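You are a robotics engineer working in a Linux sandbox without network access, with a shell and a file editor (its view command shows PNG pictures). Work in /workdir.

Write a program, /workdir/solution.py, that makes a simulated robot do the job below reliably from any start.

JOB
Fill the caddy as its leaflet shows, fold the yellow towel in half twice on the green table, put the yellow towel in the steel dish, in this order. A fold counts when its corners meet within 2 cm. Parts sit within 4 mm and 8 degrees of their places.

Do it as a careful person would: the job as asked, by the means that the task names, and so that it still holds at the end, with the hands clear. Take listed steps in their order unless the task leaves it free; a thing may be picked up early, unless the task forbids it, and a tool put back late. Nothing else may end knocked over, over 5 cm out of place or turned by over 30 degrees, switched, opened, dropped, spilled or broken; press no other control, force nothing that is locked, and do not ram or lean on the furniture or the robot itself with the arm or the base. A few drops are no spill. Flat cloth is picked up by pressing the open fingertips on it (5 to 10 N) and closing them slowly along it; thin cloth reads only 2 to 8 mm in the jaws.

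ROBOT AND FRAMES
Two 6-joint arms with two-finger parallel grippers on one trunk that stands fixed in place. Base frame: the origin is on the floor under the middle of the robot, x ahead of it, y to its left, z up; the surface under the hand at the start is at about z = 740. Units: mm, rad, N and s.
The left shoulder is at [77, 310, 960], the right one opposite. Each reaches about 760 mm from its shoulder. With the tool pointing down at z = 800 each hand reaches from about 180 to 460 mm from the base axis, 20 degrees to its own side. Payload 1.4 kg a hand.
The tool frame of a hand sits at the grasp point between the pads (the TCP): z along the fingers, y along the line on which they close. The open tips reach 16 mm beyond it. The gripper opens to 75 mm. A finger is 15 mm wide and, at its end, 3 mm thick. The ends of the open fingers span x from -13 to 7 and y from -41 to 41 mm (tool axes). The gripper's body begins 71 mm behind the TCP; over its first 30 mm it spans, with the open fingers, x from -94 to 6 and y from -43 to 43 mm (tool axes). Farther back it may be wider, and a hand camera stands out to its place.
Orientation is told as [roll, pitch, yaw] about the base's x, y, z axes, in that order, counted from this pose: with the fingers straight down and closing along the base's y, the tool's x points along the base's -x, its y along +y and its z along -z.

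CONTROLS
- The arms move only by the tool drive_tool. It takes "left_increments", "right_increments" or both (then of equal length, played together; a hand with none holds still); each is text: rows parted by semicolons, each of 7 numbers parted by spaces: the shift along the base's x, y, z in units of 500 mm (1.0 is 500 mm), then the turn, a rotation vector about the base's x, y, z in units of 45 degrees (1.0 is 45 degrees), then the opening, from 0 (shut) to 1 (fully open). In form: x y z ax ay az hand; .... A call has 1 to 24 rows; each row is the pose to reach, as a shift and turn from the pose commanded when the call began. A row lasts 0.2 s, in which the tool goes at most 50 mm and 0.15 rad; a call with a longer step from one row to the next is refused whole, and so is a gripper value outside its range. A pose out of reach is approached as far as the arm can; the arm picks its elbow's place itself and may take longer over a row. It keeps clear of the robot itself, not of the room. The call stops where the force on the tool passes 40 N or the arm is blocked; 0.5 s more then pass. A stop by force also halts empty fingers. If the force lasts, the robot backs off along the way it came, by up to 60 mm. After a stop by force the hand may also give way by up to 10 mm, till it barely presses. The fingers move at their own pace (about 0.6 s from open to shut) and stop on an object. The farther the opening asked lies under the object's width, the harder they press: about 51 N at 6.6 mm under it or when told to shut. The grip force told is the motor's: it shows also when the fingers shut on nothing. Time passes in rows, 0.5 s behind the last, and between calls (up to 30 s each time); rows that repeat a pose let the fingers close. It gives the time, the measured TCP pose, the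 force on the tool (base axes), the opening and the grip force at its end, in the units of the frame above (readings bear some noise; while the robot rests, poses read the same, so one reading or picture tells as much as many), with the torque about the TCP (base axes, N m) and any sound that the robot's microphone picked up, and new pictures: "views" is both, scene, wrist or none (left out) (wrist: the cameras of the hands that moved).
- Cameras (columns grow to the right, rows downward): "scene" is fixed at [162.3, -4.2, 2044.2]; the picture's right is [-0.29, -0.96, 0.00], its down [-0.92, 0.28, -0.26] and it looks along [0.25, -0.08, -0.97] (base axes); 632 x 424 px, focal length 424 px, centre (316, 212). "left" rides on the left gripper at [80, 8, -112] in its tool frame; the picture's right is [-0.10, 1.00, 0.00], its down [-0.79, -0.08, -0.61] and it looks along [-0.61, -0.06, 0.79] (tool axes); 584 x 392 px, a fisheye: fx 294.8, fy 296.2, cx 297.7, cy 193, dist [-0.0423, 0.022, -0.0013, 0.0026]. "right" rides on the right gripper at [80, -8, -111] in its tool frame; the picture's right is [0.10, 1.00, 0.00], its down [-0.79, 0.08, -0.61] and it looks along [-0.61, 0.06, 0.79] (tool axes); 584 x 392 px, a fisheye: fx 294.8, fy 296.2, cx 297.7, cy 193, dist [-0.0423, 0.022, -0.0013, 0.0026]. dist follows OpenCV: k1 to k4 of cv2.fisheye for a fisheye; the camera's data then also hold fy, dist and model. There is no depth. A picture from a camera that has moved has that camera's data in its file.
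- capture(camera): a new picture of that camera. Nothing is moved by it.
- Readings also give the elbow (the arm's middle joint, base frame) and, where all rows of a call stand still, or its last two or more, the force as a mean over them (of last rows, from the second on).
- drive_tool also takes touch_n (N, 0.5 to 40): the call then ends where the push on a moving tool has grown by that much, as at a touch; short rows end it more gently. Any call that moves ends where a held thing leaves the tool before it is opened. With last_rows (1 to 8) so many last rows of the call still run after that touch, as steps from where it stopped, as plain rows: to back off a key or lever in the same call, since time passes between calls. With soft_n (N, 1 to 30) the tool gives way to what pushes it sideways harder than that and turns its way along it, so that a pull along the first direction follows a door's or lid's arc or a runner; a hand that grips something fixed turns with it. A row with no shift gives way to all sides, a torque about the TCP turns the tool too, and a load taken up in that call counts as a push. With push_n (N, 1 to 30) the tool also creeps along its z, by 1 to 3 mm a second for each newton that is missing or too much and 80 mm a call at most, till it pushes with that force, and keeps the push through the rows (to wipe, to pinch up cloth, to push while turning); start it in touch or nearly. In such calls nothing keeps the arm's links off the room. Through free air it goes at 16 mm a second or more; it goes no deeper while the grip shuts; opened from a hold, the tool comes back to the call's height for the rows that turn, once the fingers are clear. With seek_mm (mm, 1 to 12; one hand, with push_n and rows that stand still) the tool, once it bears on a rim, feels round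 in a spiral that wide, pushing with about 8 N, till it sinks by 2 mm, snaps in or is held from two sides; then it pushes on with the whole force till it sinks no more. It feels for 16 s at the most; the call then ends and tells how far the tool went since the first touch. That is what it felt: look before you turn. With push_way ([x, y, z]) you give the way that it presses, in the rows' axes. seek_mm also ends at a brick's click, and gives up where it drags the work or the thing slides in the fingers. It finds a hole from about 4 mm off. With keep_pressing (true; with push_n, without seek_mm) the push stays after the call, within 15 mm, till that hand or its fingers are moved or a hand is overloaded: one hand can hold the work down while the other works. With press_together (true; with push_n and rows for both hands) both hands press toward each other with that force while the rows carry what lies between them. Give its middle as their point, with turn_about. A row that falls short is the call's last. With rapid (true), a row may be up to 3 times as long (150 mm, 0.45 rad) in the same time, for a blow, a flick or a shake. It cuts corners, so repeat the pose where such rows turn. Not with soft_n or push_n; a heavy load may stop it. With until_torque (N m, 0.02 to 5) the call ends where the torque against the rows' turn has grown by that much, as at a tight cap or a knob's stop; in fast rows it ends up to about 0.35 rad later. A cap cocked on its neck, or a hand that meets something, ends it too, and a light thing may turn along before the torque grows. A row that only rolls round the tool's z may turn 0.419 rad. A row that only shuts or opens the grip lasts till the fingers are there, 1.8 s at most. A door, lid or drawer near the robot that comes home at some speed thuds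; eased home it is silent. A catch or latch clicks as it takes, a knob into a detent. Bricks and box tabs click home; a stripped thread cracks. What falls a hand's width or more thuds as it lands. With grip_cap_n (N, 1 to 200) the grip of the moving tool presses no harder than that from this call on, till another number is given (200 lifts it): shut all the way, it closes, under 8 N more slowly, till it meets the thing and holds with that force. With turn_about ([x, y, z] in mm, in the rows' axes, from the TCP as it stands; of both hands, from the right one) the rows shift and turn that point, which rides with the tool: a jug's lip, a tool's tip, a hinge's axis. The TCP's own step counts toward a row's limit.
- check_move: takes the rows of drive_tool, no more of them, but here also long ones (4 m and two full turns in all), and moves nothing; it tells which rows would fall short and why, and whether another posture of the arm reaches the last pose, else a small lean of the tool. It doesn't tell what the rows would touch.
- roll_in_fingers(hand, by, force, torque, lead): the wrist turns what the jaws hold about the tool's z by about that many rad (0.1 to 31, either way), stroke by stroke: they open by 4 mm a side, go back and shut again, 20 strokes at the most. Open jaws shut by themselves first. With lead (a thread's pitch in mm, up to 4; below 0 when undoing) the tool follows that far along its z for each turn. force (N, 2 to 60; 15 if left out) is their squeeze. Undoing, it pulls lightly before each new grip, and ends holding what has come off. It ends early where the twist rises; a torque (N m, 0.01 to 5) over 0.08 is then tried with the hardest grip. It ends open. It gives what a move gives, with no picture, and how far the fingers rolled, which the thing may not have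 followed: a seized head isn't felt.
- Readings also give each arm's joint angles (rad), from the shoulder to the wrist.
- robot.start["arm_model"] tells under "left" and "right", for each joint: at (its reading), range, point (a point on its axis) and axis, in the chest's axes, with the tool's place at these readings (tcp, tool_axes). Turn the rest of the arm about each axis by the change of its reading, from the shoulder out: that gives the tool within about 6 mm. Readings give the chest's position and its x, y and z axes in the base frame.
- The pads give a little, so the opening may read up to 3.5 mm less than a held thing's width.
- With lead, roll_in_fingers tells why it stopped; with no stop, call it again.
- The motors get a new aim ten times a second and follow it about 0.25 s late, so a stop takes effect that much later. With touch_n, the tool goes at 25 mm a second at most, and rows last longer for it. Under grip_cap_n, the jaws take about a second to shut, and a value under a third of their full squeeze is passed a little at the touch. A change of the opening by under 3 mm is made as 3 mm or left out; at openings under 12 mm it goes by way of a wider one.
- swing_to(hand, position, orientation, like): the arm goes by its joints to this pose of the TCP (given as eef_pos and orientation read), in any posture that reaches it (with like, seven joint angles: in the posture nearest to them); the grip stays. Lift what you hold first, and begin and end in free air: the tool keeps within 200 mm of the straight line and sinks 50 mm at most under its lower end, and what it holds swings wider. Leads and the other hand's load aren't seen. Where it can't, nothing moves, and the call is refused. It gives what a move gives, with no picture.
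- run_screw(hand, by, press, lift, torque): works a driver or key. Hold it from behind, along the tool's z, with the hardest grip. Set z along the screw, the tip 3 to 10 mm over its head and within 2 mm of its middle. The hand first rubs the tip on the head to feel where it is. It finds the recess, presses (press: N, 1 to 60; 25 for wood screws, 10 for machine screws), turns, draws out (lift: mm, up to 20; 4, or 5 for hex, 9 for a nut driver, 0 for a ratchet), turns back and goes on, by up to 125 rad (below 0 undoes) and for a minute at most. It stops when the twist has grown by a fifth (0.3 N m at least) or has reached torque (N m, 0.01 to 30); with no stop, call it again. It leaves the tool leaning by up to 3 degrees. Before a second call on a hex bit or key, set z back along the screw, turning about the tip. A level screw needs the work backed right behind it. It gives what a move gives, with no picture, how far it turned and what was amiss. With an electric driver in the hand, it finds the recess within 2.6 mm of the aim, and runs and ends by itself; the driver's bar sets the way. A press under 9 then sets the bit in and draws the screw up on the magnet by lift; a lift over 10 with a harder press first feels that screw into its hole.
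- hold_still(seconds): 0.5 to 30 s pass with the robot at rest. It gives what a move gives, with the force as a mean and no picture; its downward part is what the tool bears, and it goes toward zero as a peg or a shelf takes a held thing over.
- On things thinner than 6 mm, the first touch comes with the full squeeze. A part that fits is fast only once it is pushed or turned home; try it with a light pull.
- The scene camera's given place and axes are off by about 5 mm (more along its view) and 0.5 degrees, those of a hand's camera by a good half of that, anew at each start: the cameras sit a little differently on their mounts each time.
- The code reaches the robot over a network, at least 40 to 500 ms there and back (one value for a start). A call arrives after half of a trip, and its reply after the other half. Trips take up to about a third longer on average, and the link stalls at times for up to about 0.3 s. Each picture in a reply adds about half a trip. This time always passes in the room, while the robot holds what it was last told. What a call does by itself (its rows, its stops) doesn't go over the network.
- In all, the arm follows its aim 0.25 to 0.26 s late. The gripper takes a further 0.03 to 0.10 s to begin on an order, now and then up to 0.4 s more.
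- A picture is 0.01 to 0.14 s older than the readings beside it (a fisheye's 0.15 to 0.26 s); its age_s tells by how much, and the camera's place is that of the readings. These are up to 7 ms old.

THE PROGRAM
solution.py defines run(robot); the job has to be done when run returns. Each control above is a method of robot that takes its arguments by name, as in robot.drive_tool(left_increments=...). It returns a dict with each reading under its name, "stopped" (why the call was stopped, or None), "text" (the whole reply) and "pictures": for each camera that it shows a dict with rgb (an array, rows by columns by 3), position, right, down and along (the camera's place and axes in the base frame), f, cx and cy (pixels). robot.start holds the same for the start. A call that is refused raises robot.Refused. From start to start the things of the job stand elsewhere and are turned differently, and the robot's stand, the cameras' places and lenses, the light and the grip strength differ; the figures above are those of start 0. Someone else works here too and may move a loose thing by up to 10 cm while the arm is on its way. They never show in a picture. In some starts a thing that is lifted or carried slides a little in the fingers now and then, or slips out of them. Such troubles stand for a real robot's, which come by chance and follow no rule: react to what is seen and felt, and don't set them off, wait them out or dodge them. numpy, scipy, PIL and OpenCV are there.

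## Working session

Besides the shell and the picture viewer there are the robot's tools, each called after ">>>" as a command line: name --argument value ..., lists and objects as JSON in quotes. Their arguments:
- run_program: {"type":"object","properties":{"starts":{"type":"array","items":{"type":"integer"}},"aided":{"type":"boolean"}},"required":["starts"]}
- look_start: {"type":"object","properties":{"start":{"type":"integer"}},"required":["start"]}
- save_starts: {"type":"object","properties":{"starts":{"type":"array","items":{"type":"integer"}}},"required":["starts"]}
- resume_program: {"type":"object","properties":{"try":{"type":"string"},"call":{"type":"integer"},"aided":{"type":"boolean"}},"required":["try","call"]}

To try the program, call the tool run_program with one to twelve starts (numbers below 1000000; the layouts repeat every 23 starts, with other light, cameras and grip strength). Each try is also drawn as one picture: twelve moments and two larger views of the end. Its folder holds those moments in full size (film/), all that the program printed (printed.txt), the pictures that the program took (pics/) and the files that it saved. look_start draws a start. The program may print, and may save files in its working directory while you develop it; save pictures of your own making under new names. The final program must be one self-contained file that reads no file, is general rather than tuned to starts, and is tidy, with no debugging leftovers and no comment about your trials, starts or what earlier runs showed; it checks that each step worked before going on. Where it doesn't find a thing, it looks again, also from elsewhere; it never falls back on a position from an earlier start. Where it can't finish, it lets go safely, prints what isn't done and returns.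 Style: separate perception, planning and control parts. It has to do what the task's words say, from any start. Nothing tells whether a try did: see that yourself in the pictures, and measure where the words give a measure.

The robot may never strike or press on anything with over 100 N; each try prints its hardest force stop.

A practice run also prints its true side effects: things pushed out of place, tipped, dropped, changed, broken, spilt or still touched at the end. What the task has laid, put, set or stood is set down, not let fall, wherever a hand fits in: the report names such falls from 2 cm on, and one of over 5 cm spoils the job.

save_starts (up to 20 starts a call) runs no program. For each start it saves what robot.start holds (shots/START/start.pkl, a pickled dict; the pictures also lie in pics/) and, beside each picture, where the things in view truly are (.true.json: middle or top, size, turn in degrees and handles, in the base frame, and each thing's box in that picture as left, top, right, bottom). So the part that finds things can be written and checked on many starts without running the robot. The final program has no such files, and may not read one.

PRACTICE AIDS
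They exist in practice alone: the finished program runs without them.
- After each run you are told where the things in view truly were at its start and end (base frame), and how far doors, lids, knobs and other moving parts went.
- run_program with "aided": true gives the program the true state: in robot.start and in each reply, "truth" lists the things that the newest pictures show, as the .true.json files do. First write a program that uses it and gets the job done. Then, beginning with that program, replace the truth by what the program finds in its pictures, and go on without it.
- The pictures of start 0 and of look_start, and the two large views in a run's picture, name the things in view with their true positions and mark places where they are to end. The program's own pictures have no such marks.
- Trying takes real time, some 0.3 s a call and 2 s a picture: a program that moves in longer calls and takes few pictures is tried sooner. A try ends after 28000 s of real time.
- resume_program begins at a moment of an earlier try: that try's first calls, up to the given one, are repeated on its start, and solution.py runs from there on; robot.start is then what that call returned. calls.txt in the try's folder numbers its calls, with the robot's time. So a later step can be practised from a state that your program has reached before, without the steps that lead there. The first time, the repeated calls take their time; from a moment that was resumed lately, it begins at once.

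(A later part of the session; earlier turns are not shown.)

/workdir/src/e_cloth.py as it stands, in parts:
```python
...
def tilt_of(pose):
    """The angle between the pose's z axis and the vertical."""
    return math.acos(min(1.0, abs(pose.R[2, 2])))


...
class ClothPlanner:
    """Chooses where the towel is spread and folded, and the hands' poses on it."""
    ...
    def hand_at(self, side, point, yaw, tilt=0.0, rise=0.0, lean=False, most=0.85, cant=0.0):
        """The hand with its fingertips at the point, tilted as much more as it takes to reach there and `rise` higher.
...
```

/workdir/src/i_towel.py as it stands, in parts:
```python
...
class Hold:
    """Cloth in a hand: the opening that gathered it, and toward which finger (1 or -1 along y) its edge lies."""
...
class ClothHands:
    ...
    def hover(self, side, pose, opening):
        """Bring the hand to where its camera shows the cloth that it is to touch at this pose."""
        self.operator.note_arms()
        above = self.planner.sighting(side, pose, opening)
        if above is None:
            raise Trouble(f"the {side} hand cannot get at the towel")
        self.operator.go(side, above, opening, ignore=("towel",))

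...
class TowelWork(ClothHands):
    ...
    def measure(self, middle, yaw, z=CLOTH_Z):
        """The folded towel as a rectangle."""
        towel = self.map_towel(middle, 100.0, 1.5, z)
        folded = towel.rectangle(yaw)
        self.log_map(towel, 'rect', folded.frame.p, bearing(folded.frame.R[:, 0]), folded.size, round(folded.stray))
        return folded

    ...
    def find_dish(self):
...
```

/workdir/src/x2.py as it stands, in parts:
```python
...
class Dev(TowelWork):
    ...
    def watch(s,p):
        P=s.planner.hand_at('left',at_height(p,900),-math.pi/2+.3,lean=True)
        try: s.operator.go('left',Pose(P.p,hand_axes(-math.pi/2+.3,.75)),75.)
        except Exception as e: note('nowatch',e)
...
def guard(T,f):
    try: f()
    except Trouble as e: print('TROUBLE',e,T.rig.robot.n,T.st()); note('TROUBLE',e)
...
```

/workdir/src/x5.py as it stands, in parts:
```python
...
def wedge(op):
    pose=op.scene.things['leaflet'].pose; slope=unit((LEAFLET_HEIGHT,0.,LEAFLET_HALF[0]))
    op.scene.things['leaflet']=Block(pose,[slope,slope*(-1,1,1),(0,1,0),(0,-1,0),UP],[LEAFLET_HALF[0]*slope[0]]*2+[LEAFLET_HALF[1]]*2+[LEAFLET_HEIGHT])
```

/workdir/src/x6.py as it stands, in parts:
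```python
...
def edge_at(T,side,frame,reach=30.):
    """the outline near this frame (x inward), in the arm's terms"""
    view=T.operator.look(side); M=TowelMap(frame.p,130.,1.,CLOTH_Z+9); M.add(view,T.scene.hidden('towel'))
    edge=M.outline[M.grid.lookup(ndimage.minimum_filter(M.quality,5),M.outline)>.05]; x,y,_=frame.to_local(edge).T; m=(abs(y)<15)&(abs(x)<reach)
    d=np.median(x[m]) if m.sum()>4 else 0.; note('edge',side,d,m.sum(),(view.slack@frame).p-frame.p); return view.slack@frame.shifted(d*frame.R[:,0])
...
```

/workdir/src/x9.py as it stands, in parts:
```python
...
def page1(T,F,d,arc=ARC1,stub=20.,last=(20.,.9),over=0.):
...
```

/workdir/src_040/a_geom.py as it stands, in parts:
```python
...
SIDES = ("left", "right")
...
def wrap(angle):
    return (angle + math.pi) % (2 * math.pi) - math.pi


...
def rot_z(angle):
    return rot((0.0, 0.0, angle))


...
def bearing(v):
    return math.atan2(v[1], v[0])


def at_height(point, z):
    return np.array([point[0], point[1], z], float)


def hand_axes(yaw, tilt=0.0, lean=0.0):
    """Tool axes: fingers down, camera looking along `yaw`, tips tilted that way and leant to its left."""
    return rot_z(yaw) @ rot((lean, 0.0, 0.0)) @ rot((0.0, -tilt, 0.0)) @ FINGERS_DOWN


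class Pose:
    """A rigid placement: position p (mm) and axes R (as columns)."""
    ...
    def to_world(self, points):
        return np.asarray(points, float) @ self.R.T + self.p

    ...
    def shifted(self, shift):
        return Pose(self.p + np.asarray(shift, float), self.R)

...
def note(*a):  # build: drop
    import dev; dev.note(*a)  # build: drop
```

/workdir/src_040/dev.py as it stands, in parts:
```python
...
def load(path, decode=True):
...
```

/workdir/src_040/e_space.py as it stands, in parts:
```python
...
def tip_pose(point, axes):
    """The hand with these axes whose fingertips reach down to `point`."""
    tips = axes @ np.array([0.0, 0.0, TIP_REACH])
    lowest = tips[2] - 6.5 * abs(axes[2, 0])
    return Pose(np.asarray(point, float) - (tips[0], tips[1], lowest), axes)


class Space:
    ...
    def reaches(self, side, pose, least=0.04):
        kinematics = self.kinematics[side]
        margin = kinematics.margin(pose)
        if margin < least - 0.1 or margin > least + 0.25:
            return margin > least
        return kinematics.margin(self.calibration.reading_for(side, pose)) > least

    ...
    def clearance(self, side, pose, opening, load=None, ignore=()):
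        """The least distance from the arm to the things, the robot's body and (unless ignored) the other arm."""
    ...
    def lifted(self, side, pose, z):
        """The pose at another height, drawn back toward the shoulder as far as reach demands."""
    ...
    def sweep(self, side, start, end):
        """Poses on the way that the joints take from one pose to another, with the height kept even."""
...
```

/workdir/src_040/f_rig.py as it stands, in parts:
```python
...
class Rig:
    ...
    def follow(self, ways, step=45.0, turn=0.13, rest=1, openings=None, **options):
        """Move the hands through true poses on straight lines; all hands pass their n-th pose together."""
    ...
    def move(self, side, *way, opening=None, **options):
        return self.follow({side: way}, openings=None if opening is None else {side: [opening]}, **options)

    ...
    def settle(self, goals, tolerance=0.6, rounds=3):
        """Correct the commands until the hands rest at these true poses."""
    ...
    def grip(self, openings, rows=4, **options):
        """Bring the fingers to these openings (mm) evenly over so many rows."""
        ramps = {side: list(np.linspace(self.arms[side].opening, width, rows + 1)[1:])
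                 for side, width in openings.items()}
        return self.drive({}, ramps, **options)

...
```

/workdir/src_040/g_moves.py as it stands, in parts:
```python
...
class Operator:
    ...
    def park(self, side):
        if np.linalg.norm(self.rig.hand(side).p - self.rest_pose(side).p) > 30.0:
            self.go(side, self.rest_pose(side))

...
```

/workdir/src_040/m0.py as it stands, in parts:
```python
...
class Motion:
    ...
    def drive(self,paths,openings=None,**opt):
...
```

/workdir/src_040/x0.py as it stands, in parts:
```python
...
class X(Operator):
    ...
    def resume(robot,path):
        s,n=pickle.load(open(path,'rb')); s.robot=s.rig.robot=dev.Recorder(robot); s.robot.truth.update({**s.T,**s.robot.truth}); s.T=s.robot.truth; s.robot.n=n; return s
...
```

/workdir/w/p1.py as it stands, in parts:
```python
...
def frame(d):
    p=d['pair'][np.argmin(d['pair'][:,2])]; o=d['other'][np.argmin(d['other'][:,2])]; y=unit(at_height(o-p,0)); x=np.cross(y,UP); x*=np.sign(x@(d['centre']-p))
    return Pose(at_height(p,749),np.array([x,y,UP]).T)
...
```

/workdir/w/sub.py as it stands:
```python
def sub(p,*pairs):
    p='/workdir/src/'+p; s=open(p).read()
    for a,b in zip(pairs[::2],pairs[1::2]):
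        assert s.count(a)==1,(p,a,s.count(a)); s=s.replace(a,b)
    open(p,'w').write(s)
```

>>> resume_program --try "022_start54" --call 333 --aided true

```text
start 54: the program ran to its end; ended at 631 s after 37 calls; force stops 0; side effects: none; picture: runs/053_start54/film.png
truly, at the start (base frame, mm): wooden caddy middle [250.0, 231.0, 752.0], turned -95.0 degrees; lather bowl middle [384.0, 204.0, 761.0], turned -94.0 degrees; lather brush middle [252.0, 383.0, 785.0], turned -72.0 degrees; wax stick middle [560.0, 437.0, 768.0], turned -12.0 degrees; aftershave flask middle [431.0, 91.0, 785.0], turned -108.0 degrees; talc shaker middle [447.0, 218.0, 777.0], turned -97.0 degrees; beard oil middle [537.0, 152.0, 772.0], turned -37.0 degrees; soap cake middle [513.0, 29.0, 753.0], turned 155.0 degrees; bowl lid middle [487.0, 307.0, 753.0], turned 87.0 degrees; yellow towel middle [402.0, -67.0, 758.0], its own corners [[403.0, 20.0, 743.0], [307.0, -121.0, 749.0], [417.0, -231.0, 743.0], [489.0, -41.0, 743.0]], 35% lying open; green table top [510.0, -100.0, 740.0], turned -90.0 degrees; steel dish top [345.0, -485.0, 744.0], turned -90.0 degrees; caddy leaflet middle [725.0, 228.0, 873.0], turned -95.0 degrees; steel dish middle [345.0, -485.0, 755.0], turned -90.0 degrees
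truly, at the end (base frame, mm): wooden caddy middle [280.0, 257.0, 752.0], turned -90.0 degrees; lather bowl middle [267.0, 324.0, 768.0], turned -72.0 degrees; lather brush middle [301.0, 261.0, 792.0], turned -166.0 degrees; wax stick middle [251.0, 262.0, 775.0], turned -70.0 degrees; aftershave flask middle [299.0, 214.0, 792.0], turned -115.0 degrees; talc shaker middle [265.0, 170.0, 784.0], turned -118.0 degrees; beard oil middle [247.0, 217.0, 779.0], turned -90.0 degrees; bowl lid middle [268.0, 323.0, 796.0], turned 91.0 degrees; yellow towel middle [412.0, -123.0, 753.0], its own corners [[322.0, -184.0, 764.0], [327.0, -204.0, 750.0], [326.0, -182.0, 748.0], [311.0, -177.0, 743.0]], 27% lying open; green table top [510.0, -100.0, 740.0], turned -90.0 degrees; steel dish top [345.0, -485.0, 744.0], turned -90.0 degrees; steel dish middle [345.0, -485.0, 755.0], turned -90.0 degrees
f2 370 four 3210[311,-177,743] [15,-5,5] [16,-27,7] [11,-7,21] max 31
```

```bash
cd /workdir; cut -c1-220 runs/053_start54/dbg.txt; ls runs/053_start54 runs/053_start54/pics; cat w/pics.py
```

```text
333 start pairs [317,89,743][6,-3,7] [312,-184,743][15,-5,6] OLD tips
336 sight right (array([ 1.1, -1.5,  3.4]), 1.4)
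342 pinch right 48.0 11.0 tilt 16.24 width 6.7
343 cut t: 592.2
left_eef_pos: [424.4, 201.3, 922.1]
left_orientation: [-0.059, -0.634, -0.962]
left_wrist_force: [1.0, 0.6, 0.4]
left_ft_torque: [0.05, 0.0, 0.03]
left_grip_width: 75.0
left_finger_force: 0.1
left_joint angles: [0.122, 0.18, 0.0, 1.911, 0.639, 1.07, -
344 cut t: 593.1
left_eef_pos: [424.4, 201.4, 922.1]
left_orientation: [-0.059, -0.634, -0.962]
left_wrist_force: [1.2, -0.1, 0.2]
left_ft_torque: [0.01, 0.03, -0.01]
left_grip_width: 75.0
left_finger_force: 0.1
left_joint angles: [0.122, 0.18, 0.0, 1.911, 0.639, 1.07
344 nowatch the left hand was stopped on its way
347 held pairs [338,95,743][-1,-4,23] [311,-177,743][16,-5,6]  tips [389.  58. 761.]
347 tip [ 80.6 254.8  21. ]
347 tilts [0.0, 0.05, 0.45, 0.8]
351 top pairs [344,22,863][6,-3,15] [311,-177,743][16,-5,6]  tips [391. -21. 866.]
355 near four 3201[311,-177,743] [16,-5,6] [27,74,97] [29,63,104] max 80  tips [ 391. -128.  826.]
360 laid four 3210[311,-177,743] [16,-5,6] [34,-3,55] [33,12,57] max 35  tips [ 389. -176.  759.]
365 out four 3210[311,-177,743] [15,-5,5] [16,-27,7] [11,-7,21] max 31  tips
366 renew left [ 1.1 -1.5  0.8  0.  -0.6 -0.9]
367 renewed left [ 0.4 -1.1 -0.3 -0.1 -0.  -0.5] None
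370 rect four 3210[311,-177,743] [15,-5,5] [16,-27,7] [11,-7,21] max 31 [ 406.1 -123.9  743. ] -0.01 [202.5 151.5] 8
370 == four 3210[311,-177,743] [15,-5,5] [16,-27,7] [11,-7,21] max 31
370 saved f2
runs/053_start54:
calls.txt
dbg.txt
film
film.png
log.pkl
map_370.pkl
pics
printed.txt
solution.py
state_f2.pkl
top_370_rect.png

runs/053_start54/pics:
379_right.json
379_right.png
382_right.json
382_right.png
392_left.json
392_left.png
393_right.json
393_right.png
396_left.json
396_left.png
397_right.json
397_right.png
401_left.json
401_left.png
402_right.json
402_right.png
406_left.json
406_left.png
407_right.json
407_right.png
411_left.json
411_left.png
412_right.json
412_right.png
417_right.json
417_right.png
import sys,glob; sys.path.insert(0,'/workdir/src'); sys.path.insert(0,'/workdir/w')
import dev,cv2; from mont import mont
# usage: pics.py run[,run..] from to [cols] [scale] [cams]
runs=sys.argv[1].split(','); a,b=int(sys.argv[2]),int(sys.argv[3]); cols=int(sys.argv[4]) if len(sys.argv)>4 else 4; sc=float(sys.argv[5]) if len(sys.argv)>5 else .75
cams=sys.argv[6] if len(sys.argv)>6 else 'slr'
ims=[];lab=[]
for run in runs:
  for n,name,kw,r in dev.load(f'/workdir/runs/{run}/log.pkl',False):
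    if a<=n<=b:
        for c,p in r['pictures'].items():
            if c[0] in cams: ims.append(cv2.imdecode(p['rgb'],1)[...,::-1].copy()); lab.append(f'{run[-7:]} {n}{c[0]}')
mont(ims,cols,'/workdir/w/a.png',scale=sc,labels=lab); print(len(ims))
```

```bash
cd /workdir; python w/pics.py 053_start54 345 370 4 .75 lr
```

```text
11
```

View /workdir/w/a.png

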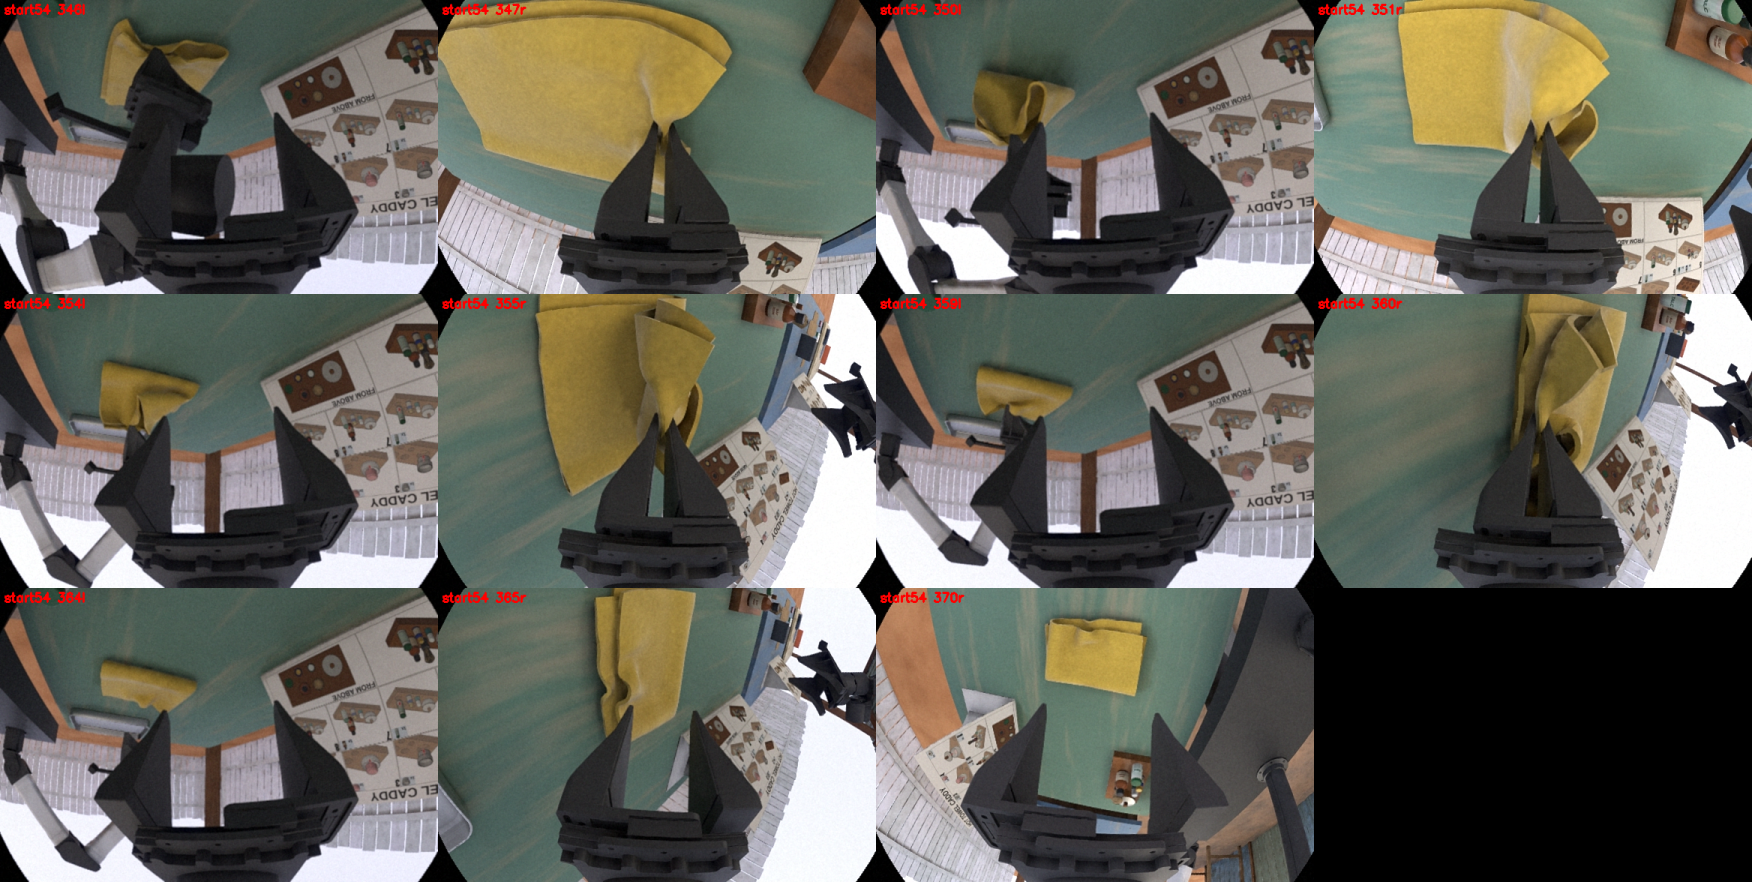

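```bash
cd /workdir; grep -n "DISH" src/c_things.py src/d_scene.py src/b_calib.py src/e_space.py | cut -c1-200; cat src/e_space.py
```

```text
src/c_things.py:299:DISH_HALF = np.array([142.5, 107.5, 15.0])
src/c_things.py:300:DISH_FLOOR = TABLE_Z + 4.0
src/c_things.py:342:    points = grid.points(TABLE_Z + 2 * DISH_HALF[2])
src/c_things.py:344:    score, pose = search_slab(layer, grid, np.radians(np.arange(-90.0, 90.0, 2.0)), DISH_HALF[:2], lambda local: True)
src/c_things.py:345:    return Block.box(pose.shifted(DISH_HALF[2] * UP), DISH_HALF) if score > 0.3 else None
from d_scene import *  # build: drop

# ======================================================================================
# Planning: free space, routes and viewpoints
# ======================================================================================
FULL_OPENING = 75.0
TIP_REACH = 19.0
ROW_STEP, ROW_TURN = 45.0, 0.13


def other(side):
    return SIDES[1 - SIDES.index(side)]


def straight(start, end, step=ROW_STEP, turn=ROW_TURN):
    """Poses along a straight line, at most `step` mm and `turn` rad apart."""
    twist = start.twist_to(end)
    count = max(1, math.ceil(max(np.linalg.norm(twist[:3]) / step, np.linalg.norm(twist[3:]) / turn) - 1e-6))
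    return [start.nudged(twist * (k + 1) / count) for k in range(count)]


@functools.lru_cache(maxsize=None)
def hand_balls(side, opening):
    """The hand as balls (x, y, z, radius) in its tool frame."""
    balls = []
    for sign in (1.0, -1.0):
        for z in (TIP_REACH - 2, 8.0, 0.0, -8.0, -16.0, -24.0, -32.0, -42.0, -54.0):
            thick, far = finger_thickness(z), finger_far_edge(z)
            for share in np.linspace(0.0, 1.0, 2 + int((6.0 - far) / 12)):
                x = 5.0 + share * (far - 4.0)
                balls.append((x, sign * (opening / 2 + 1.0 + thick * (1.0 - 0.6 * share) - 2.0), z, 2.0))
                balls.append((x, sign * (opening / 2 + 2.0), z, 2.0))
    balls += [(x, y, -72.0, 13.0) for x in np.linspace(-88, -5, 6) for y in np.linspace(-38, 38, 6)]
    balls += [(-44.0, 0.0, z, 33.0) for z in (-105.0, -135.0, -165.0)]
    across = 8.0 if side == "left" else -8.0
    balls += [(x, across, -122.0, 7.0) for x in np.linspace(-5, 65, 6)] + [(88.0, across, -121.0, 22.0)]
    return np.array(balls)


def tip_pose(point, axes):
    """The hand with these axes whose fingertips reach down to `point`."""
    tips = axes @ np.array([0.0, 0.0, TIP_REACH])
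    lowest = tips[2] - 6.5 * abs(axes[2, 0])
    return Pose(np.asarray(point, float) - (tips[0], tips[1], lowest), axes)


class Space:
    """What the arms must keep clear of, and ways for them that do."""

    def __init__(self, scene):
        self.scene, self.calibration = scene, scene.calibration
        self.kinematics = {side: errors.kinematics for side, errors in self.calibration.errors.items()}
        post = Shape((0, 0), (68, 0, "black"), (68, 300, "black"), (0, 300, "black"))
        self.body = [PLATE, Block.box(Pose((-60.0, 0.0, 1300.0), np.eye(3)), (60.0, 60.0, 600.0))]
        self.body += [Solid.standing(post, self.kinematics[side].base) for side in SIDES]
        self.arms = {}

    def reaches(self, side, pose, least=0.04):
        kinematics = self.kinematics[side]
        margin = kinematics.margin(pose)
        if margin < least - 0.1 or margin > least + 0.25:
            return margin > least
        return kinematics.margin(self.calibration.reading_for(side, pose)) > least

    def balls(self, side, pose, opening, load=None):
        """The hand, what it holds (balls in the tool frame), the wrist and the forearm as balls."""
        hand = hand_balls(side, round(opening))
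        hand = hand if load is None else np.vstack([hand, load])
        kinematics = self.kinematics[side]
        joints = kinematics.chain(kinematics.inverse(pose)[0])[1]
        links = [joints[3] + share * (joints[2] - joints[3]) for share in np.linspace(0.0, 0.8, 5)]
        links += [joints[4], (joints[3] + joints[4]) / 2]
        return np.vstack([np.column_stack([pose.to_world(hand[:, :3]), hand[:, 3]]),
                          np.column_stack([links, np.full(len(links), 38.0)])])

    def note_arm(self, side, pose, opening):
        self.arms[side] = self.balls(side, pose, opening)

    @staticmethod
    def gap(first, second):
        """The least distance between two arms' balls, less the berth that the robot itself gives their links."""
        radii = [balls[:, 3] + 14.0 * (balls[:, 3] > 30.0) for balls in (first, second)]
        return float(np.min(distance.cdist(first[:, :3], second[:, :3]) - radii[0][:, None] - radii[1]))

    def clearance(self, side, pose, opening, load=None, ignore=()):
        """The least distance from the arm to the things, the robot's body and (unless ignored) the other arm."""
        balls = self.balls(side, pose, opening, load)
        gaps = [min(thing.gap(balls) for thing in self.body)]
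        if gaps[0] < 35.0:
            as_read = self.balls(side, self.calibration.reading_for(side, pose), opening)
            gaps.append(min(thing.gap(as_read) for thing in self.body) - 6.0)
        gaps += [thing.gap(balls) for name, thing in self.scene.things.items() if name not in ignore]
        bulky = balls[balls[:, 3] > 5.0]
        gaps.append(np.min(bulky[:, 2] - bulky[:, 3]) - TABLE_Z)
        if other(side) in self.arms and "arm" not in ignore:
            gaps.append(self.gap(balls, self.arms[other(side)]) - 10.0)
        return float(min(gaps))

    def lifted(self, side, pose, z):
        """The pose at another height, drawn back toward the shoulder as far as reach demands."""
        back = -heading(self.kinematics[side].azimuth(pose.p))
        for retreat in np.arange(0.0, 200.0, 12.0):
            trial = Pose(at_height(pose.p + retreat * back, z), pose.R)
            if self.reaches(side, trial, 0.07):
                return trial
        return None

    def sweep(self, side, start, end):
        """Poses on the way that the joints take from one pose to another, with the height kept even."""
        kinematics = self.kinematics[side]
        first, last = kinematics.inverse(start)[0], kinematics.inverse(end)[0]
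        count = max(len(straight(start, end)), math.ceil(np.abs(last - first)[0] * 550 / ROW_STEP),
                    math.ceil(np.abs(last - first)[3:].max() / ROW_TURN * 0.8))
        poses = []
        for share in np.arange(1, count) / count:
            pose = kinematics.forward(first + share * (last - first))
            level = Pose(at_height(pose.p, start.p[2] + share * (end.p[2] - start.p[2])), pose.R)
            poses.append(level if kinematics.margin(level) > 0.16 else pose)
        return poses + [end]

    def route(self, side, start, goal, opening, load=None, ignore=(), margin=18.0):
        """True poses that lead from start to goal, as low as the things between them allow; None if none do."""
        ends = [self.clearance(side, pose, opening, load, ignore) for pose in (start, goal)]
        best = (-np.inf, None)
        low, high = sorted((start.p[2], goal.p[2]))
        for z in [None] + [z for z in np.arange(low + 30.0, max(high, 1000.0) + 31.0, 35.0)]:
            first, last = (pose if z is None or pose.p[2] >= z else self.lifted(side, pose, z)
                           for pose in (start, goal))
            if first is None or last is None:
                continue
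            way = (straight(start, first) if first is not start else []) + self.sweep(side, first, last)
            way += straight(last, goal) if last is not goal else []
            slack = np.inf
            for before, after in zip([start] + way, way):
                for pose in (before.toward(after, 0.5), after):
                    need = min(margin, *(end - 1.0 + 0.15 * np.linalg.norm((pose.p - place.p)[:2])
                                         for end, place in zip(ends, (start, goal))))
                    slack = min(slack, self.clearance(side, pose, opening, load, ignore) - need)
                if slack < best[0]:
                    break
            if slack > best[0] and all(self.reaches(side, pose, 0.0) for pose in way):
                best = (slack, way)
            if best[0] >= 0.0:
                break
        return best[1] if best[0] > -0.5 * margin else None

    def viewpoint(self, side, points, heights, near=None, avoid=(), turns=(0.0, 0.5, -0.5, 1.1, -1.1, 1.6, -1.6)):
        """The hand pose whose camera shows most of the points, seen steeply; None if there is none."""
        mount, kinematics = self.calibration.mounts[side], self.kinematics[side]
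        middle = points.mean(axis=0)
        azimuth = kinematics.azimuth(middle)
        trials = []
        for turn, tilt, height, aim in itertools.product(turns, (-0.15, 0.0, 0.2, 0.4, 0.6, 0.8), heights,
                                                         (0.15, 0.3, 0.45)):
            axes = rot_z(azimuth) @ rot((0.0, -tilt, 0.0)) @ rot_z(turn) @ FINGERS_DOWN
            sight = axes @ np.array([-math.sin(aim), 0.0, math.cos(aim)])
            eye = middle + sight * height / sight[2]
            pose = Pose(eye - axes @ mount.p, axes)
            if sight[2] > -0.4 or kinematics.margin(pose) < 0.05 or np.linalg.norm((pose.p - kinematics.base)[:2]) < 200.0:
                continue
            local = (points - eye) @ axes
            ahead, across = np.arctan2(-local[:, 0], local[:, 2]), np.arctan2(local[:, 1], local[:, 2])
            shown = (ahead > 0.05) & (ahead < 0.52) & (np.abs(across) < 0.8)
            steep = (eye - points)[:, 2] / np.linalg.norm(eye - points, axis=1)
            score = np.mean(shown * steep) - 0.02 * abs(turn) - 0.05 * abs(aim - 0.3)
            score -= 0.0 if near is None else 1e-4 * np.linalg.norm(pose.p - near.p)
            score -= sum(0.5 for seen in avoid if np.linalg.norm(seen - eye) < 70.0)
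            trials.append((score, pose))
        for score, pose in sorted(trials, key=lambda trial: -trial[0]):
            if self.reaches(side, pose, 0.12) and self.clearance(side, pose, FULL_OPENING) > 25.0:
                return pose
        return None
```

```bash
cd /workdir; cat >> src/x9.py <<'EOF'
def face_grip(T,line,w=52.,c=.6):
    rig,C=T.rig,T.planner; yaw=bearing(line.R[:,1])
    first=np.array([w/2*math.cos(c),0,3+(w/2+2.5)*math.sin(c)]); last=np.array([w*math.cos(c)-4,0,8.])
    pose=C.hand_at('right',line.to_world(first),yaw,rise=30.,cant=-c); note('grip tilt',tilt_of(pose)); T.hover('right',pose,w)
    pose=pose.shifted(edge_at(T,'right',line).p-line.p)
    rig.move('right',pose.shifted(8*UP-8*line.R[:,0]),pose,step=20); rig.settle({'right':pose},1.,2); sh=np.linspace(0,1,9)[1:]
    if not rig.drive({'right':[rig.arms['right'].aim.shifted(k*line.R@(last-first)) for k in sh]},{'right':list(w*(1-sh))}): note('cut',rig.reply['stopped']); rig.grip({'right':0},2)
    T.holds={'right':Hold(w,0)}; note('width',rig.arms['right'].width); T.log('shut')
def stow2(T,F,w=56.,c=.6,cant=.8):
    op,rig,C=T.operator,T.rig,T.planner; op.park('left'); T.yaw=bearing(F.frame.R[:,0]); T.find_dish()
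    line=Pose(at_height(F.frame.to_world((-F.size[0]/2,0,0)),TABLE_Z),F.frame.R); face_grip(T,line,w,c)
    def hand(line,s,h,c): return C.hand_at('right',line.to_world((s,0,h)),bearing(line.R[:,1]),cant=-c,lean=False)
    dish=T.scene.things['dish'].pose; floor=Pose(at_height(dish.p,DISH_FLOOR),rot_z(wrap(2*bearing(dish.R[:,0])+math.pi)/2-math.pi/2 if 0 else -math.pi/2+wrap(2*(bearing(dish.R[:,0])+math.pi/2))/2))
    end=floor.shifted(-72*floor.R[:,0])
    up=[hand(line,*a) for a in ((70,70,.6),(120,150,.5),(130,235,.4))]; way=[hand(end,*a) for a in ((160,235,.4),(160,190,.4),(135,165,.5),(95,135,.6),(50,85,cant),(20,45,cant),(0,20,cant))]
    note('tilts',[p and round(tilt_of(p),2) for p in up+way],[p and round(T.space.clearance('right',p,10.,ignore=('towel','dish'))) for p in up+way])
    rig.move('right',*up,step=18); T.log('lifted'); rig.move('right',*T.space.sweep('right',up[-1],way[0]),step=25,turn=.1,rest=3); T.yaw=-math.pi/2; T.log('over')
    rig.move('right',*way[1:4],step=14); T.log('half'); rig.move('right',*way[4:],step=14); rig.settle({'right':way[-1]},1.5,1); T.log('laid')
    T.holds={}; away=-floor.R[:,0]; n=-math.cos(cant)*away+math.sin(cant)*UP; ws=[14,20,26,32,38,40,40,40]; bs=[0,0,0,3,10,22,38,55]
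    rig.drive({'right':[rig.arms['right'].aim.shifted(max(w-22,0)/2*n+b*away+.7*b*UP) for w,b in zip(ws,bs)]},{'right':ws}); T.log('out')
    rig.follow({'right':[T.space.lifted('right',rig.hand('right'),rig.hand('right').p[2]+70)]},step=25)
    F=T.measure(dish.p,T.yaw,750.); print('dish',rig.robot.n,T.st()); note('==',T.st()); return F
EOF
PYTHONPATH=w python -c "
from sub import sub
sub('x9.py',\"T.watch(np.array([400.,130.,0])); T.log('held')\",\"T.log('held')\")"
cat > solution.py <<'EOF'
import sys; sys.path.insert(0,'/workdir/src')
from x9 import *
def run(robot):
    op,F,_=resume(robot,'/workdir/runs/022_start54/state_f1b.pkl'); T=Dev(op); wedge(op)
    guard(T,lambda:stow2(T,page1(T,F,50.,stub=32.)))
EOF
```

```text
(no output)
```

>>> resume_program --try "022_start54" --call 333 --aided true

```text
start 54: the program crashed; ended at 665 s after 62 calls; force stops 0; side effects: face towel is still touched; picture: runs/054_start54/film.png
truly, at the start (base frame, mm): wooden caddy middle [250.0, 231.0, 752.0], turned -95.0 degrees; lather bowl middle [384.0, 204.0, 761.0], turned -94.0 degrees; lather brush middle [252.0, 383.0, 785.0], turned -72.0 degrees; wax stick middle [560.0, 437.0, 768.0], turned -12.0 degrees; aftershave flask middle [431.0, 91.0, 785.0], turned -108.0 degrees; talc shaker middle [447.0, 218.0, 777.0], turned -97.0 degrees; beard oil middle [537.0, 152.0, 772.0], turned -37.0 degrees; soap cake middle [513.0, 29.0, 753.0], turned 155.0 degrees; bowl lid middle [487.0, 307.0, 753.0], turned 87.0 degrees; yellow towel middle [402.0, -67.0, 758.0], its own corners [[403.0, 20.0, 743.0], [307.0, -121.0, 749.0], [417.0, -231.0, 743.0], [489.0, -41.0, 743.0]], 35% lying open; green table top [510.0, -100.0, 740.0],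 turned -90.0 degrees; steel dish top [345.0, -485.0, 744.0], turned -90.0 degrees; caddy leaflet middle [725.0, 228.0, 873.0], turned -95.0 degrees; steel dish middle [345.0, -485.0, 755.0], turned -90.0 degrees
truly, at the end (base frame, mm): wooden caddy middle [280.0, 257.0, 752.0], turned -90.0 degrees; lather bowl middle [267.0, 324.0, 768.0], turned -72.0 degrees; lather brush middle [301.0, 261.0, 792.0], turned -166.0 degrees; wax stick middle [251.0, 262.0, 775.0], turned -70.0 degrees; aftershave flask middle [299.0, 214.0, 792.0], turned -115.0 degrees; talc shaker middle [265.0, 170.0, 784.0], turned -118.0 degrees; beard oil middle [247.0, 217.0, 779.0], turned -90.0 degrees; bowl lid middle [268.0, 323.0, 796.0], turned 91.0 degrees; yellow towel middle [416.0, -447.0, 795.0], its own corners [[318.0, -515.0, 876.0], [302.0, -493.0, 847.0], [336.0, -452.0, 752.0], [336.0, -423.0, 752.0]], 25% lying open; green table top [510.0, -100.0, 740.0], turned -90.0 degrees; steel dish top [345.0, -485.0, 744.0], turned -90.0 degrees; steel dish middle [345.0, -485.0, 755.0], turned -90.0 degrees; label feeder middle [391.0, 880.0, 777.0], turned -90.0 degrees
f2 365 four 3210[312,-188,743] [16,-3,5] [15,-7,12] [6,10,19] max 19
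Traceback (most recent call last):
  File "solution.py", line 5, in run
    guard(T,lambda:stow2(T,page1(T,F,50.,stub=32.)))
    ~~~~~^^^^^^^^^^^^^^^^^^^^^^^^^^^^^^^^^^^^^^^^^^^
  File "/workdir/src/x2.py", line 55, in guard
    try: f()
         ~^^
  File "solution.py", line 5, in <lambda>
    guard(T,lambda:stow2(T,page1(T,F,50.,stub=32.)))
                   ~~~~~^^^^^^^^^^^^^^^^^^^^^^^^^^^
  File "/workdir/src/x9.py", line 36, in stow2
    rig.move('right',*way[1:4],step=14); T.log('half'); rig.move('right',*way[4:],step=14); rig.settle({'right':way[-1]},1.5,1); T.log('laid')
                                                        ~~~~~~~~^^^^^^^^^^^^^^^^^^^^^^^^^^
  File "/workdir/src/f_rig.py", line 115, in move
    return self.follow({side: way}, openings=None if opening is None else {side: [opening]}, **options)
           ~~~~~~~~~~~^^^^^^^^^^^^^^^^^^^^^^^^^^^^^^^^^^^^^^^^^^^^^^^^^^^^^^^^^^^^^^^^^^^^^^^^^^^^^^^^^
  File "/workdir/src/f_rig.py", line 108, in follow
    legs[side] = (start, self.calibration.reading_for(side, way[min(k, len(way) - 1)]))
                         ~~~~~~~~~~~~~~~~~~~~~~~~~~~~^^^^^^^^^^^^^^^^^^^^^^^^^^^^^^^^^
  File "/workdir/src/b_calib.py", line 411, in reading_for
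    true = self.true_tool(side, read, self.errors[side].kinematics.inverse(read)[0])
                                      ~~~~~~~~~~~~~~~~~~~~~~~~~~~~~~~~~~~~^^^^^^
  File "/workdir/src/a_geom.py", line 140, in inverse
    wrist = pose.to_world(self.wrist_in_tool)
            ^^^^^^^^^^^^^
AttributeError: 'NoneType' object has no attribute 'to_world'
```

```bash
cd /workdir; cut -c1-220 runs/054_start54/dbg.txt; python w/pics.py 054_start54 345 470 4 .75 r
```

```text
333 start pairs [317,89,743][6,-3,7] [312,-184,743][15,-5,6] OLD tips
336 sight right (array([ 0.8, -2.2,  3.2]), 1.3)
342 pinch right 48.0 11.0 tilt 11.6 width 4.3
345 held pairs [330,77,779][-9,-10,2] [310,-175,743][15,-5,6]  tips [360.  60. 761.]
345 tip [ 51.3 256.5  21.1]
345 tilts [0.0, 0.05, 0.45, 0.8]
349 top pairs [332,-13,885][-3,-21,5] [310,-176,743][15,-5,6]  tips [361. -24. 866.]
353 near four 3210[310,-176,743] [15,-5,6] [26,14,80] [21,44,98] max 49  tips [ 360. -131.  823.]
357 laid four 3210[312,-183,743] [15,-4,6] [19,-8,17] [22,12,39] max 25  tips [ 359. -166.  759.]
362 out four 3210[312,-188,743] [16,-3,5] [15,-7,12] [6,10,19] max 19  tips
365 rect four 3210[312,-188,743] [16,-3,5] [15,-7,12] [6,10,19] max 19 [ 403.6 -116.2  743. ] 0.05 [202.2 148.6] 4
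365 == four 3210[312,-188,743] [16,-3,5] [15,-7,12] [6,10,19] max 19
365 saved f2
372 dish [ 340.2 -491.5  755. ] [ 337.7 -487.8  755. ]
372 grip tilt 0.6
375 edge right -2.31 16 [0.1 0.3 0.3]
379 width 6.7
382 shut four 3210[321,-169,755] [11,-11,3] [11,-16,9] [7,3,16] max 19  tips [ 346. -113.  755.]
382 tilts [0.6, 0.5, 0.4, 0.4, 0.4, 0.5, 0.61, 1.06, None, None] [61, 99, 135, 142, 115, 95, 46, 22, None, None]
386 lifted four 3210[375,-147,839] [13,-27,5] [10,50,102] [18,-5,141] max 76  tips [ 431. -114.  975.]
391 over four 3210[388,-485,822] [21,10,1] [-14,-6,117] [39,1,158] max 53  tips [ 427. -490.  975.]
395 half four 3210[336,-423,752] [29,0,0] [71,-34,95] [92,-18,124] max 94  tips [ 360. -485.  877.]
13
```

View /workdir/w/a.png

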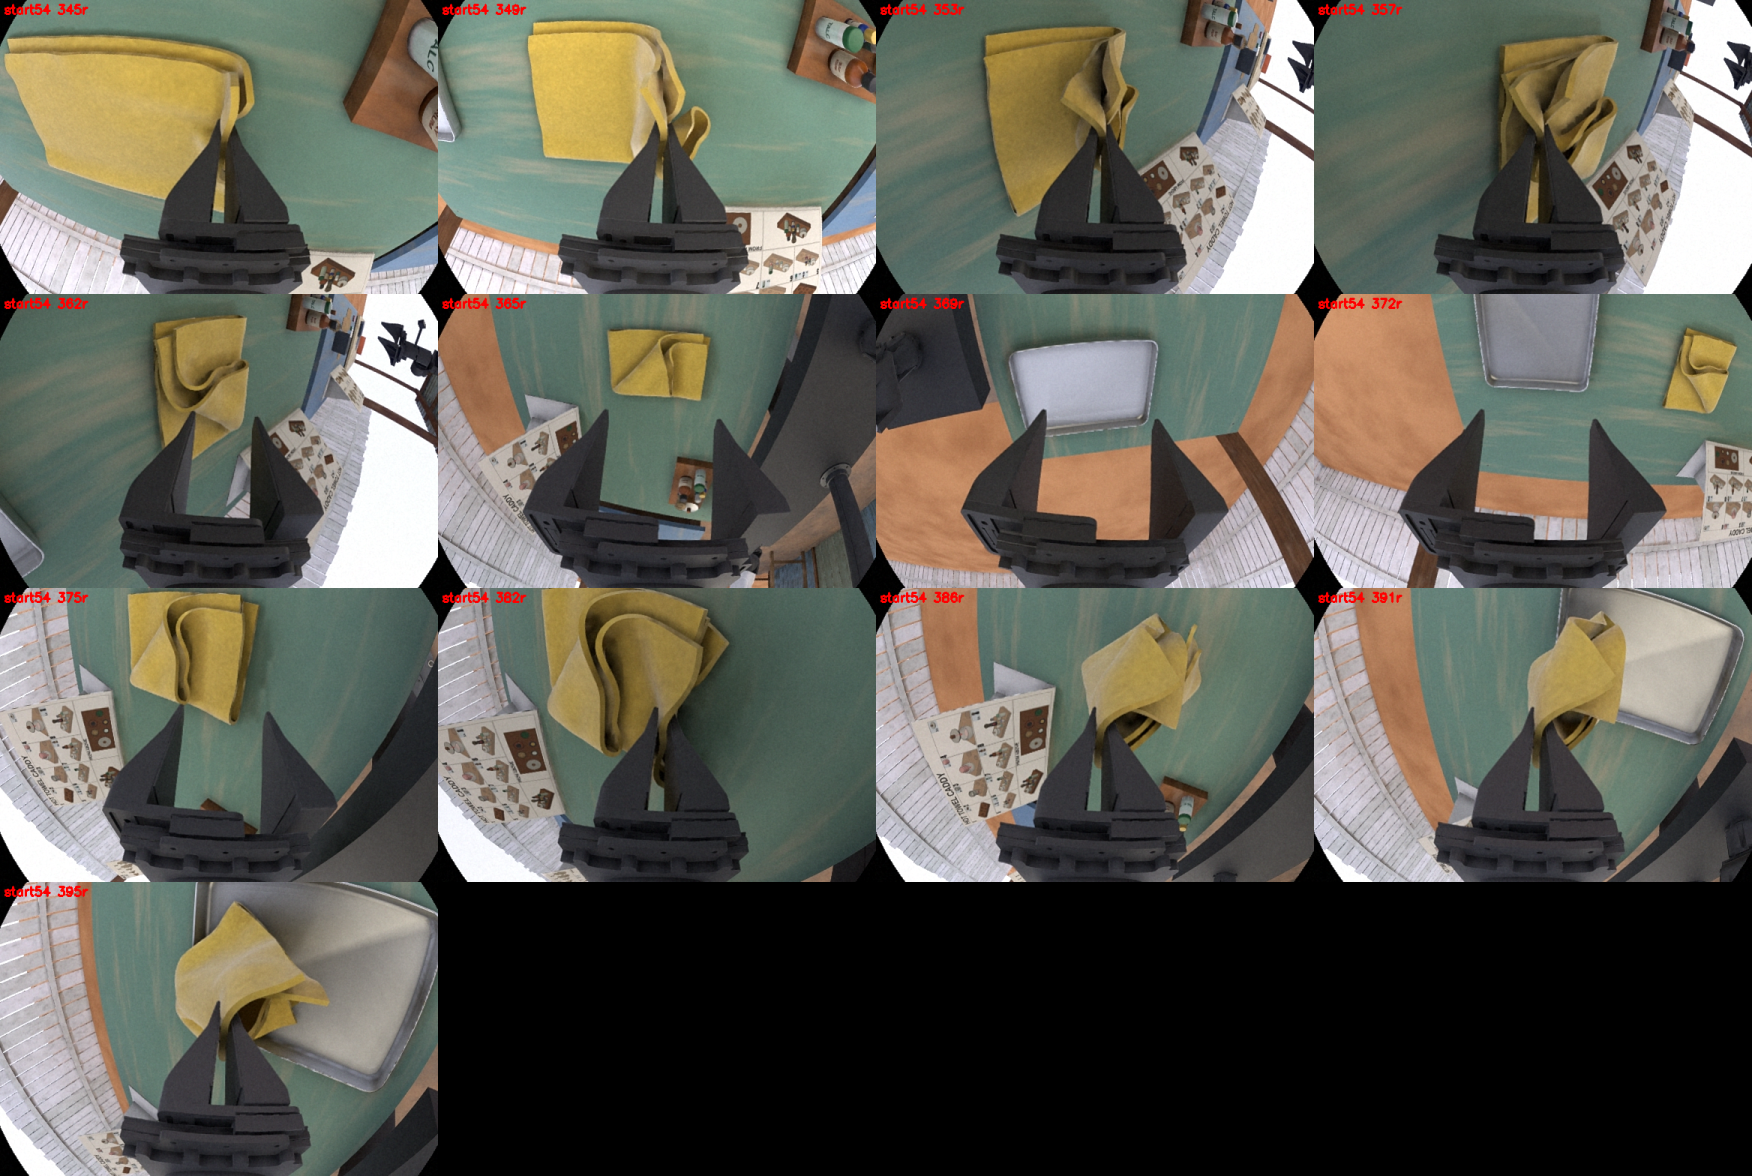

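```bash
cd /workdir; mkdir -p /tmp/rp; cat > w/q9.py <<'EOF'
import sys,pickle; sys.path.insert(0,'/workdir/src')
from x9 import *
op,n,truth,F,_=pickle.load(open('/workdir/runs/022_start54/state_f1b.pkl','rb')); wedge(op); C=ClothPlanner(op.space); S=op.space
def ok(side,P,*ign): return S.reaches(side,P,.12) and S.clearance(side,P,30.,ignore=('towel','arm',*ign))>6
print('fold1 max cant (tilt) left/right')
for y in (-50,-100):
  for x in (340,360,380,400,420):
    out=[]
    for s in SIDES:
        best=None
        for c in np.arange(1.,.1,-.1):
            for t in (.15,0,.3,-.15):
                P=tip_pose((x,y+OUTWARD[s]*121,754),hand_axes(-OUTWARD[s]*math.pi/2,t,OUTWARD[s]*c))
                if ok(s,P): best=(round(float(c),1),t); break
            if best: break
        out.append(best)
    print(y,x,out)
print('dish: hem at +y end (fingers -y) | hem at -y end (fingers +y): max cant(tilt)')
for dx,dy in itertools.product((290,340,400,450),(-395,-490,-570,-636)):
    out=[]
    for way in (-1,1):
        best=None
        for c in np.arange(1.,.1,-.1):
            for t in (0,-.15,.15,-.3,.3,-.45):
                P=tip_pose((dx,dy-way*75,764),hand_axes(0,t,way*c))
                if S.reaches('right',P,.12) and S.clearance('right',P,30.,ignore=('towel','arm','dish'))>6: best=(round(float(c),1),t); break
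            if best: break
        out.append(best)
    print(dx,dy,out)
K=S.kinematics['right']; print(K.ranges if hasattr(K,'ranges') else [k for k in vars(K)])
EOF
cd /tmp/rp; python /workdir/w/q9.py; sed -n 105,175p /workdir/src/a_geom.py
```

```text
fold1 max cant (tilt) left/right
-50 340 [(0.8, 0), (0.8, -0.15)]
-50 360 [(1.0, -0.15), (0.9, 0)]
-50 380 [(0.9, -0.15), (1.0, -0.15)]
-50 400 [(1.0, -0.15), (1.0, -0.15)]
-50 420 [(1.0, 0.15), (1.0, 0)]
-100 340 [(0.8, 0), (0.8, -0.15)]
-100 360 [(1.0, -0.15), (0.9, 0)]
-100 380 [(1.0, 0.15), (0.9, 0.15)]
-100 400 [(1.0, 0.15), (0.9, 0.15)]
-100 420 [(1.0, 0.15), (1.0, -0.15)]
dish: hem at +y end (fingers -y) | hem at -y end (fingers +y): max cant(tilt)
290 -395 [(1.0, 0), (1.0, 0.3)]
290 -490 [(1.0, 0), (0.7, 0.3)]
290 -570 [(1.0, 0), (0.5, 0.3)]
290 -636 [(1.0, 0), (0.2, 0.15)]
340 -395 [(1.0, 0), (1.0, 0.3)]
340 -490 [(1.0, 0), (0.7, 0.3)]
340 -570 [(1.0, 0), (0.4, 0.3)]
340 -636 [(1.0, 0), None]
400 -395 [(1.0, 0), (0.9, 0.3)]
400 -490 [(1.0, 0), (0.6, 0.3)]
400 -570 [(1.0, 0), (0.2, 0.3)]
400 -636 [(1.0, 0), None]
450 -395 [(1.0, 0), (0.8, 0.3)]
450 -490 [(1.0, 0), (0.4, 0.3)]
450 -570 [(1.0, 0), None]
450 -636 [(1.0, 0), None]
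['limits', 'zero', 'axes', 'points', 'tool', 'base', 'upper', 'fore', 'drop', 'wrist_in_tool']
    def __init__(self, model, chest):
        pick = list(self.MOVING)
        self.limits = np.array(model["range"], float)[pick]
        self.zero = np.array(model["at"], float)[pick]
        self.axes = np.array([unit(a) for a in np.array(model["axis"], float)[pick]])
        self.points = np.array(model["point"], float)[pick] + chest
        self.tool = Pose(np.array(model["tcp"]) + chest,
                         Rotation.from_matrix(np.array(model["tool_axes"]).T).as_matrix())
        self.tool, self.points, self.axes = self.chain(self.SQUARE)
        self.axes = np.round(self.axes)
        self.tool.R = FINGERS_DOWN.copy()
        self.zero = self.SQUARE
        self.base = self.points[0]
        self.upper = (self.points[2] - self.points[1])[[0, 2]]
        self.fore = (self.points[3] - self.points[2])[[0, 2]]
        self.drop = self.points[3][2] - self.points[4][2]
        self.wrist_in_tool = self.tool.to_local(at_height(self.points[5], self.points[4][2]))

    def chain(self, q):
        """The tool's pose, with a point on each joint's axis and that axis."""
        R, p = np.eye(3), np.zeros(3)
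        points, axes = [], []
        for axis, point, turn in zip(self.axes, self.points, np.asarray(q) - self.zero):
            points.append(R @ point + p)
            axes.append(R @ axis)
            step = rot(axis * turn)
            p = p + R @ (point - step @ point)
            R = R @ step
        return Pose(R @ self.tool.p + p, R @ self.tool.R), np.array(points), np.array(axes)

    def forward(self, q):
        return self.chain(q)[0]

    def inverse(self, pose):
        """Elbow-up joint angles and their least margin to any limit (negative: out of reach)."""
        wrist = pose.to_world(self.wrist_in_tool)
        azimuth = bearing(wrist - self.base)
        R = rot_z(-azimuth) @ pose.R
        z = R[:, 2]
        side = math.asin(min(1.0, max(-1.0, z[1])))
        pitch = math.atan2(-z[0], -z[2])
        rest = (rot((0.0, pitch, 0.0)) @ rot((side, 0.0, 0.0))).T @ R @ FINGERS_DOWN.T
        roll = math.atan2(rest[1, 0], rest[0, 0])
        out = math.hypot(*(wrist - self.base)[:2]) - (self.points[1][0] - self.base[0])
        u = out + self.drop * math.sin(pitch)
        v = wrist[2] - self.points[1][2] + self.drop * math.cos(pitch)
        a, b, c = math.hypot(*self.upper), math.hypot(*self.fore), math.hypot(u, v)
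        stretch = (a + b - 6.0 - c) / 60.0
        c = min(max(c, abs(a - b) + 1.0), a + b - 1e-6)
        inner = math.acos((a * a + c * c - b * b) / (2 * a * c))
        bend = math.pi - math.acos((a * a + b * b - c * c) / (2 * a * b))
        shoulder = math.atan2(u, v) - inner - math.atan2(*self.upper)
        elbow = bend - (math.atan2(*self.fore) - math.atan2(*self.upper))
        q = self.SQUARE + np.array([azimuth * self.axes[0][2], shoulder, elbow, pitch - shoulder - elbow,
                                    side * self.axes[4][0], roll * self.axes[5][2]])
        return q, min(stretch, float(np.min(q - self.limits[:, 0])), float(np.min(self.limits[:, 1] - q)))

    def margin(self, pose):
        return self.inverse(pose)[1]

    def azimuth(self, point):
        return bearing(np.asarray(point)[:2] - self.base[:2])


class Camera:
    """A pinhole or fisheye camera; the axes of its pose are the picture's right, down and along."""

    def __init__(self, picture, pose=None):
        self.picture = picture
        axes = np.array([picture["right"], picture["down"], picture["along"]], float).T
        self.pose = pose or Pose(picture["position"], Rotation.from_matrix(axes).as_matrix())
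```

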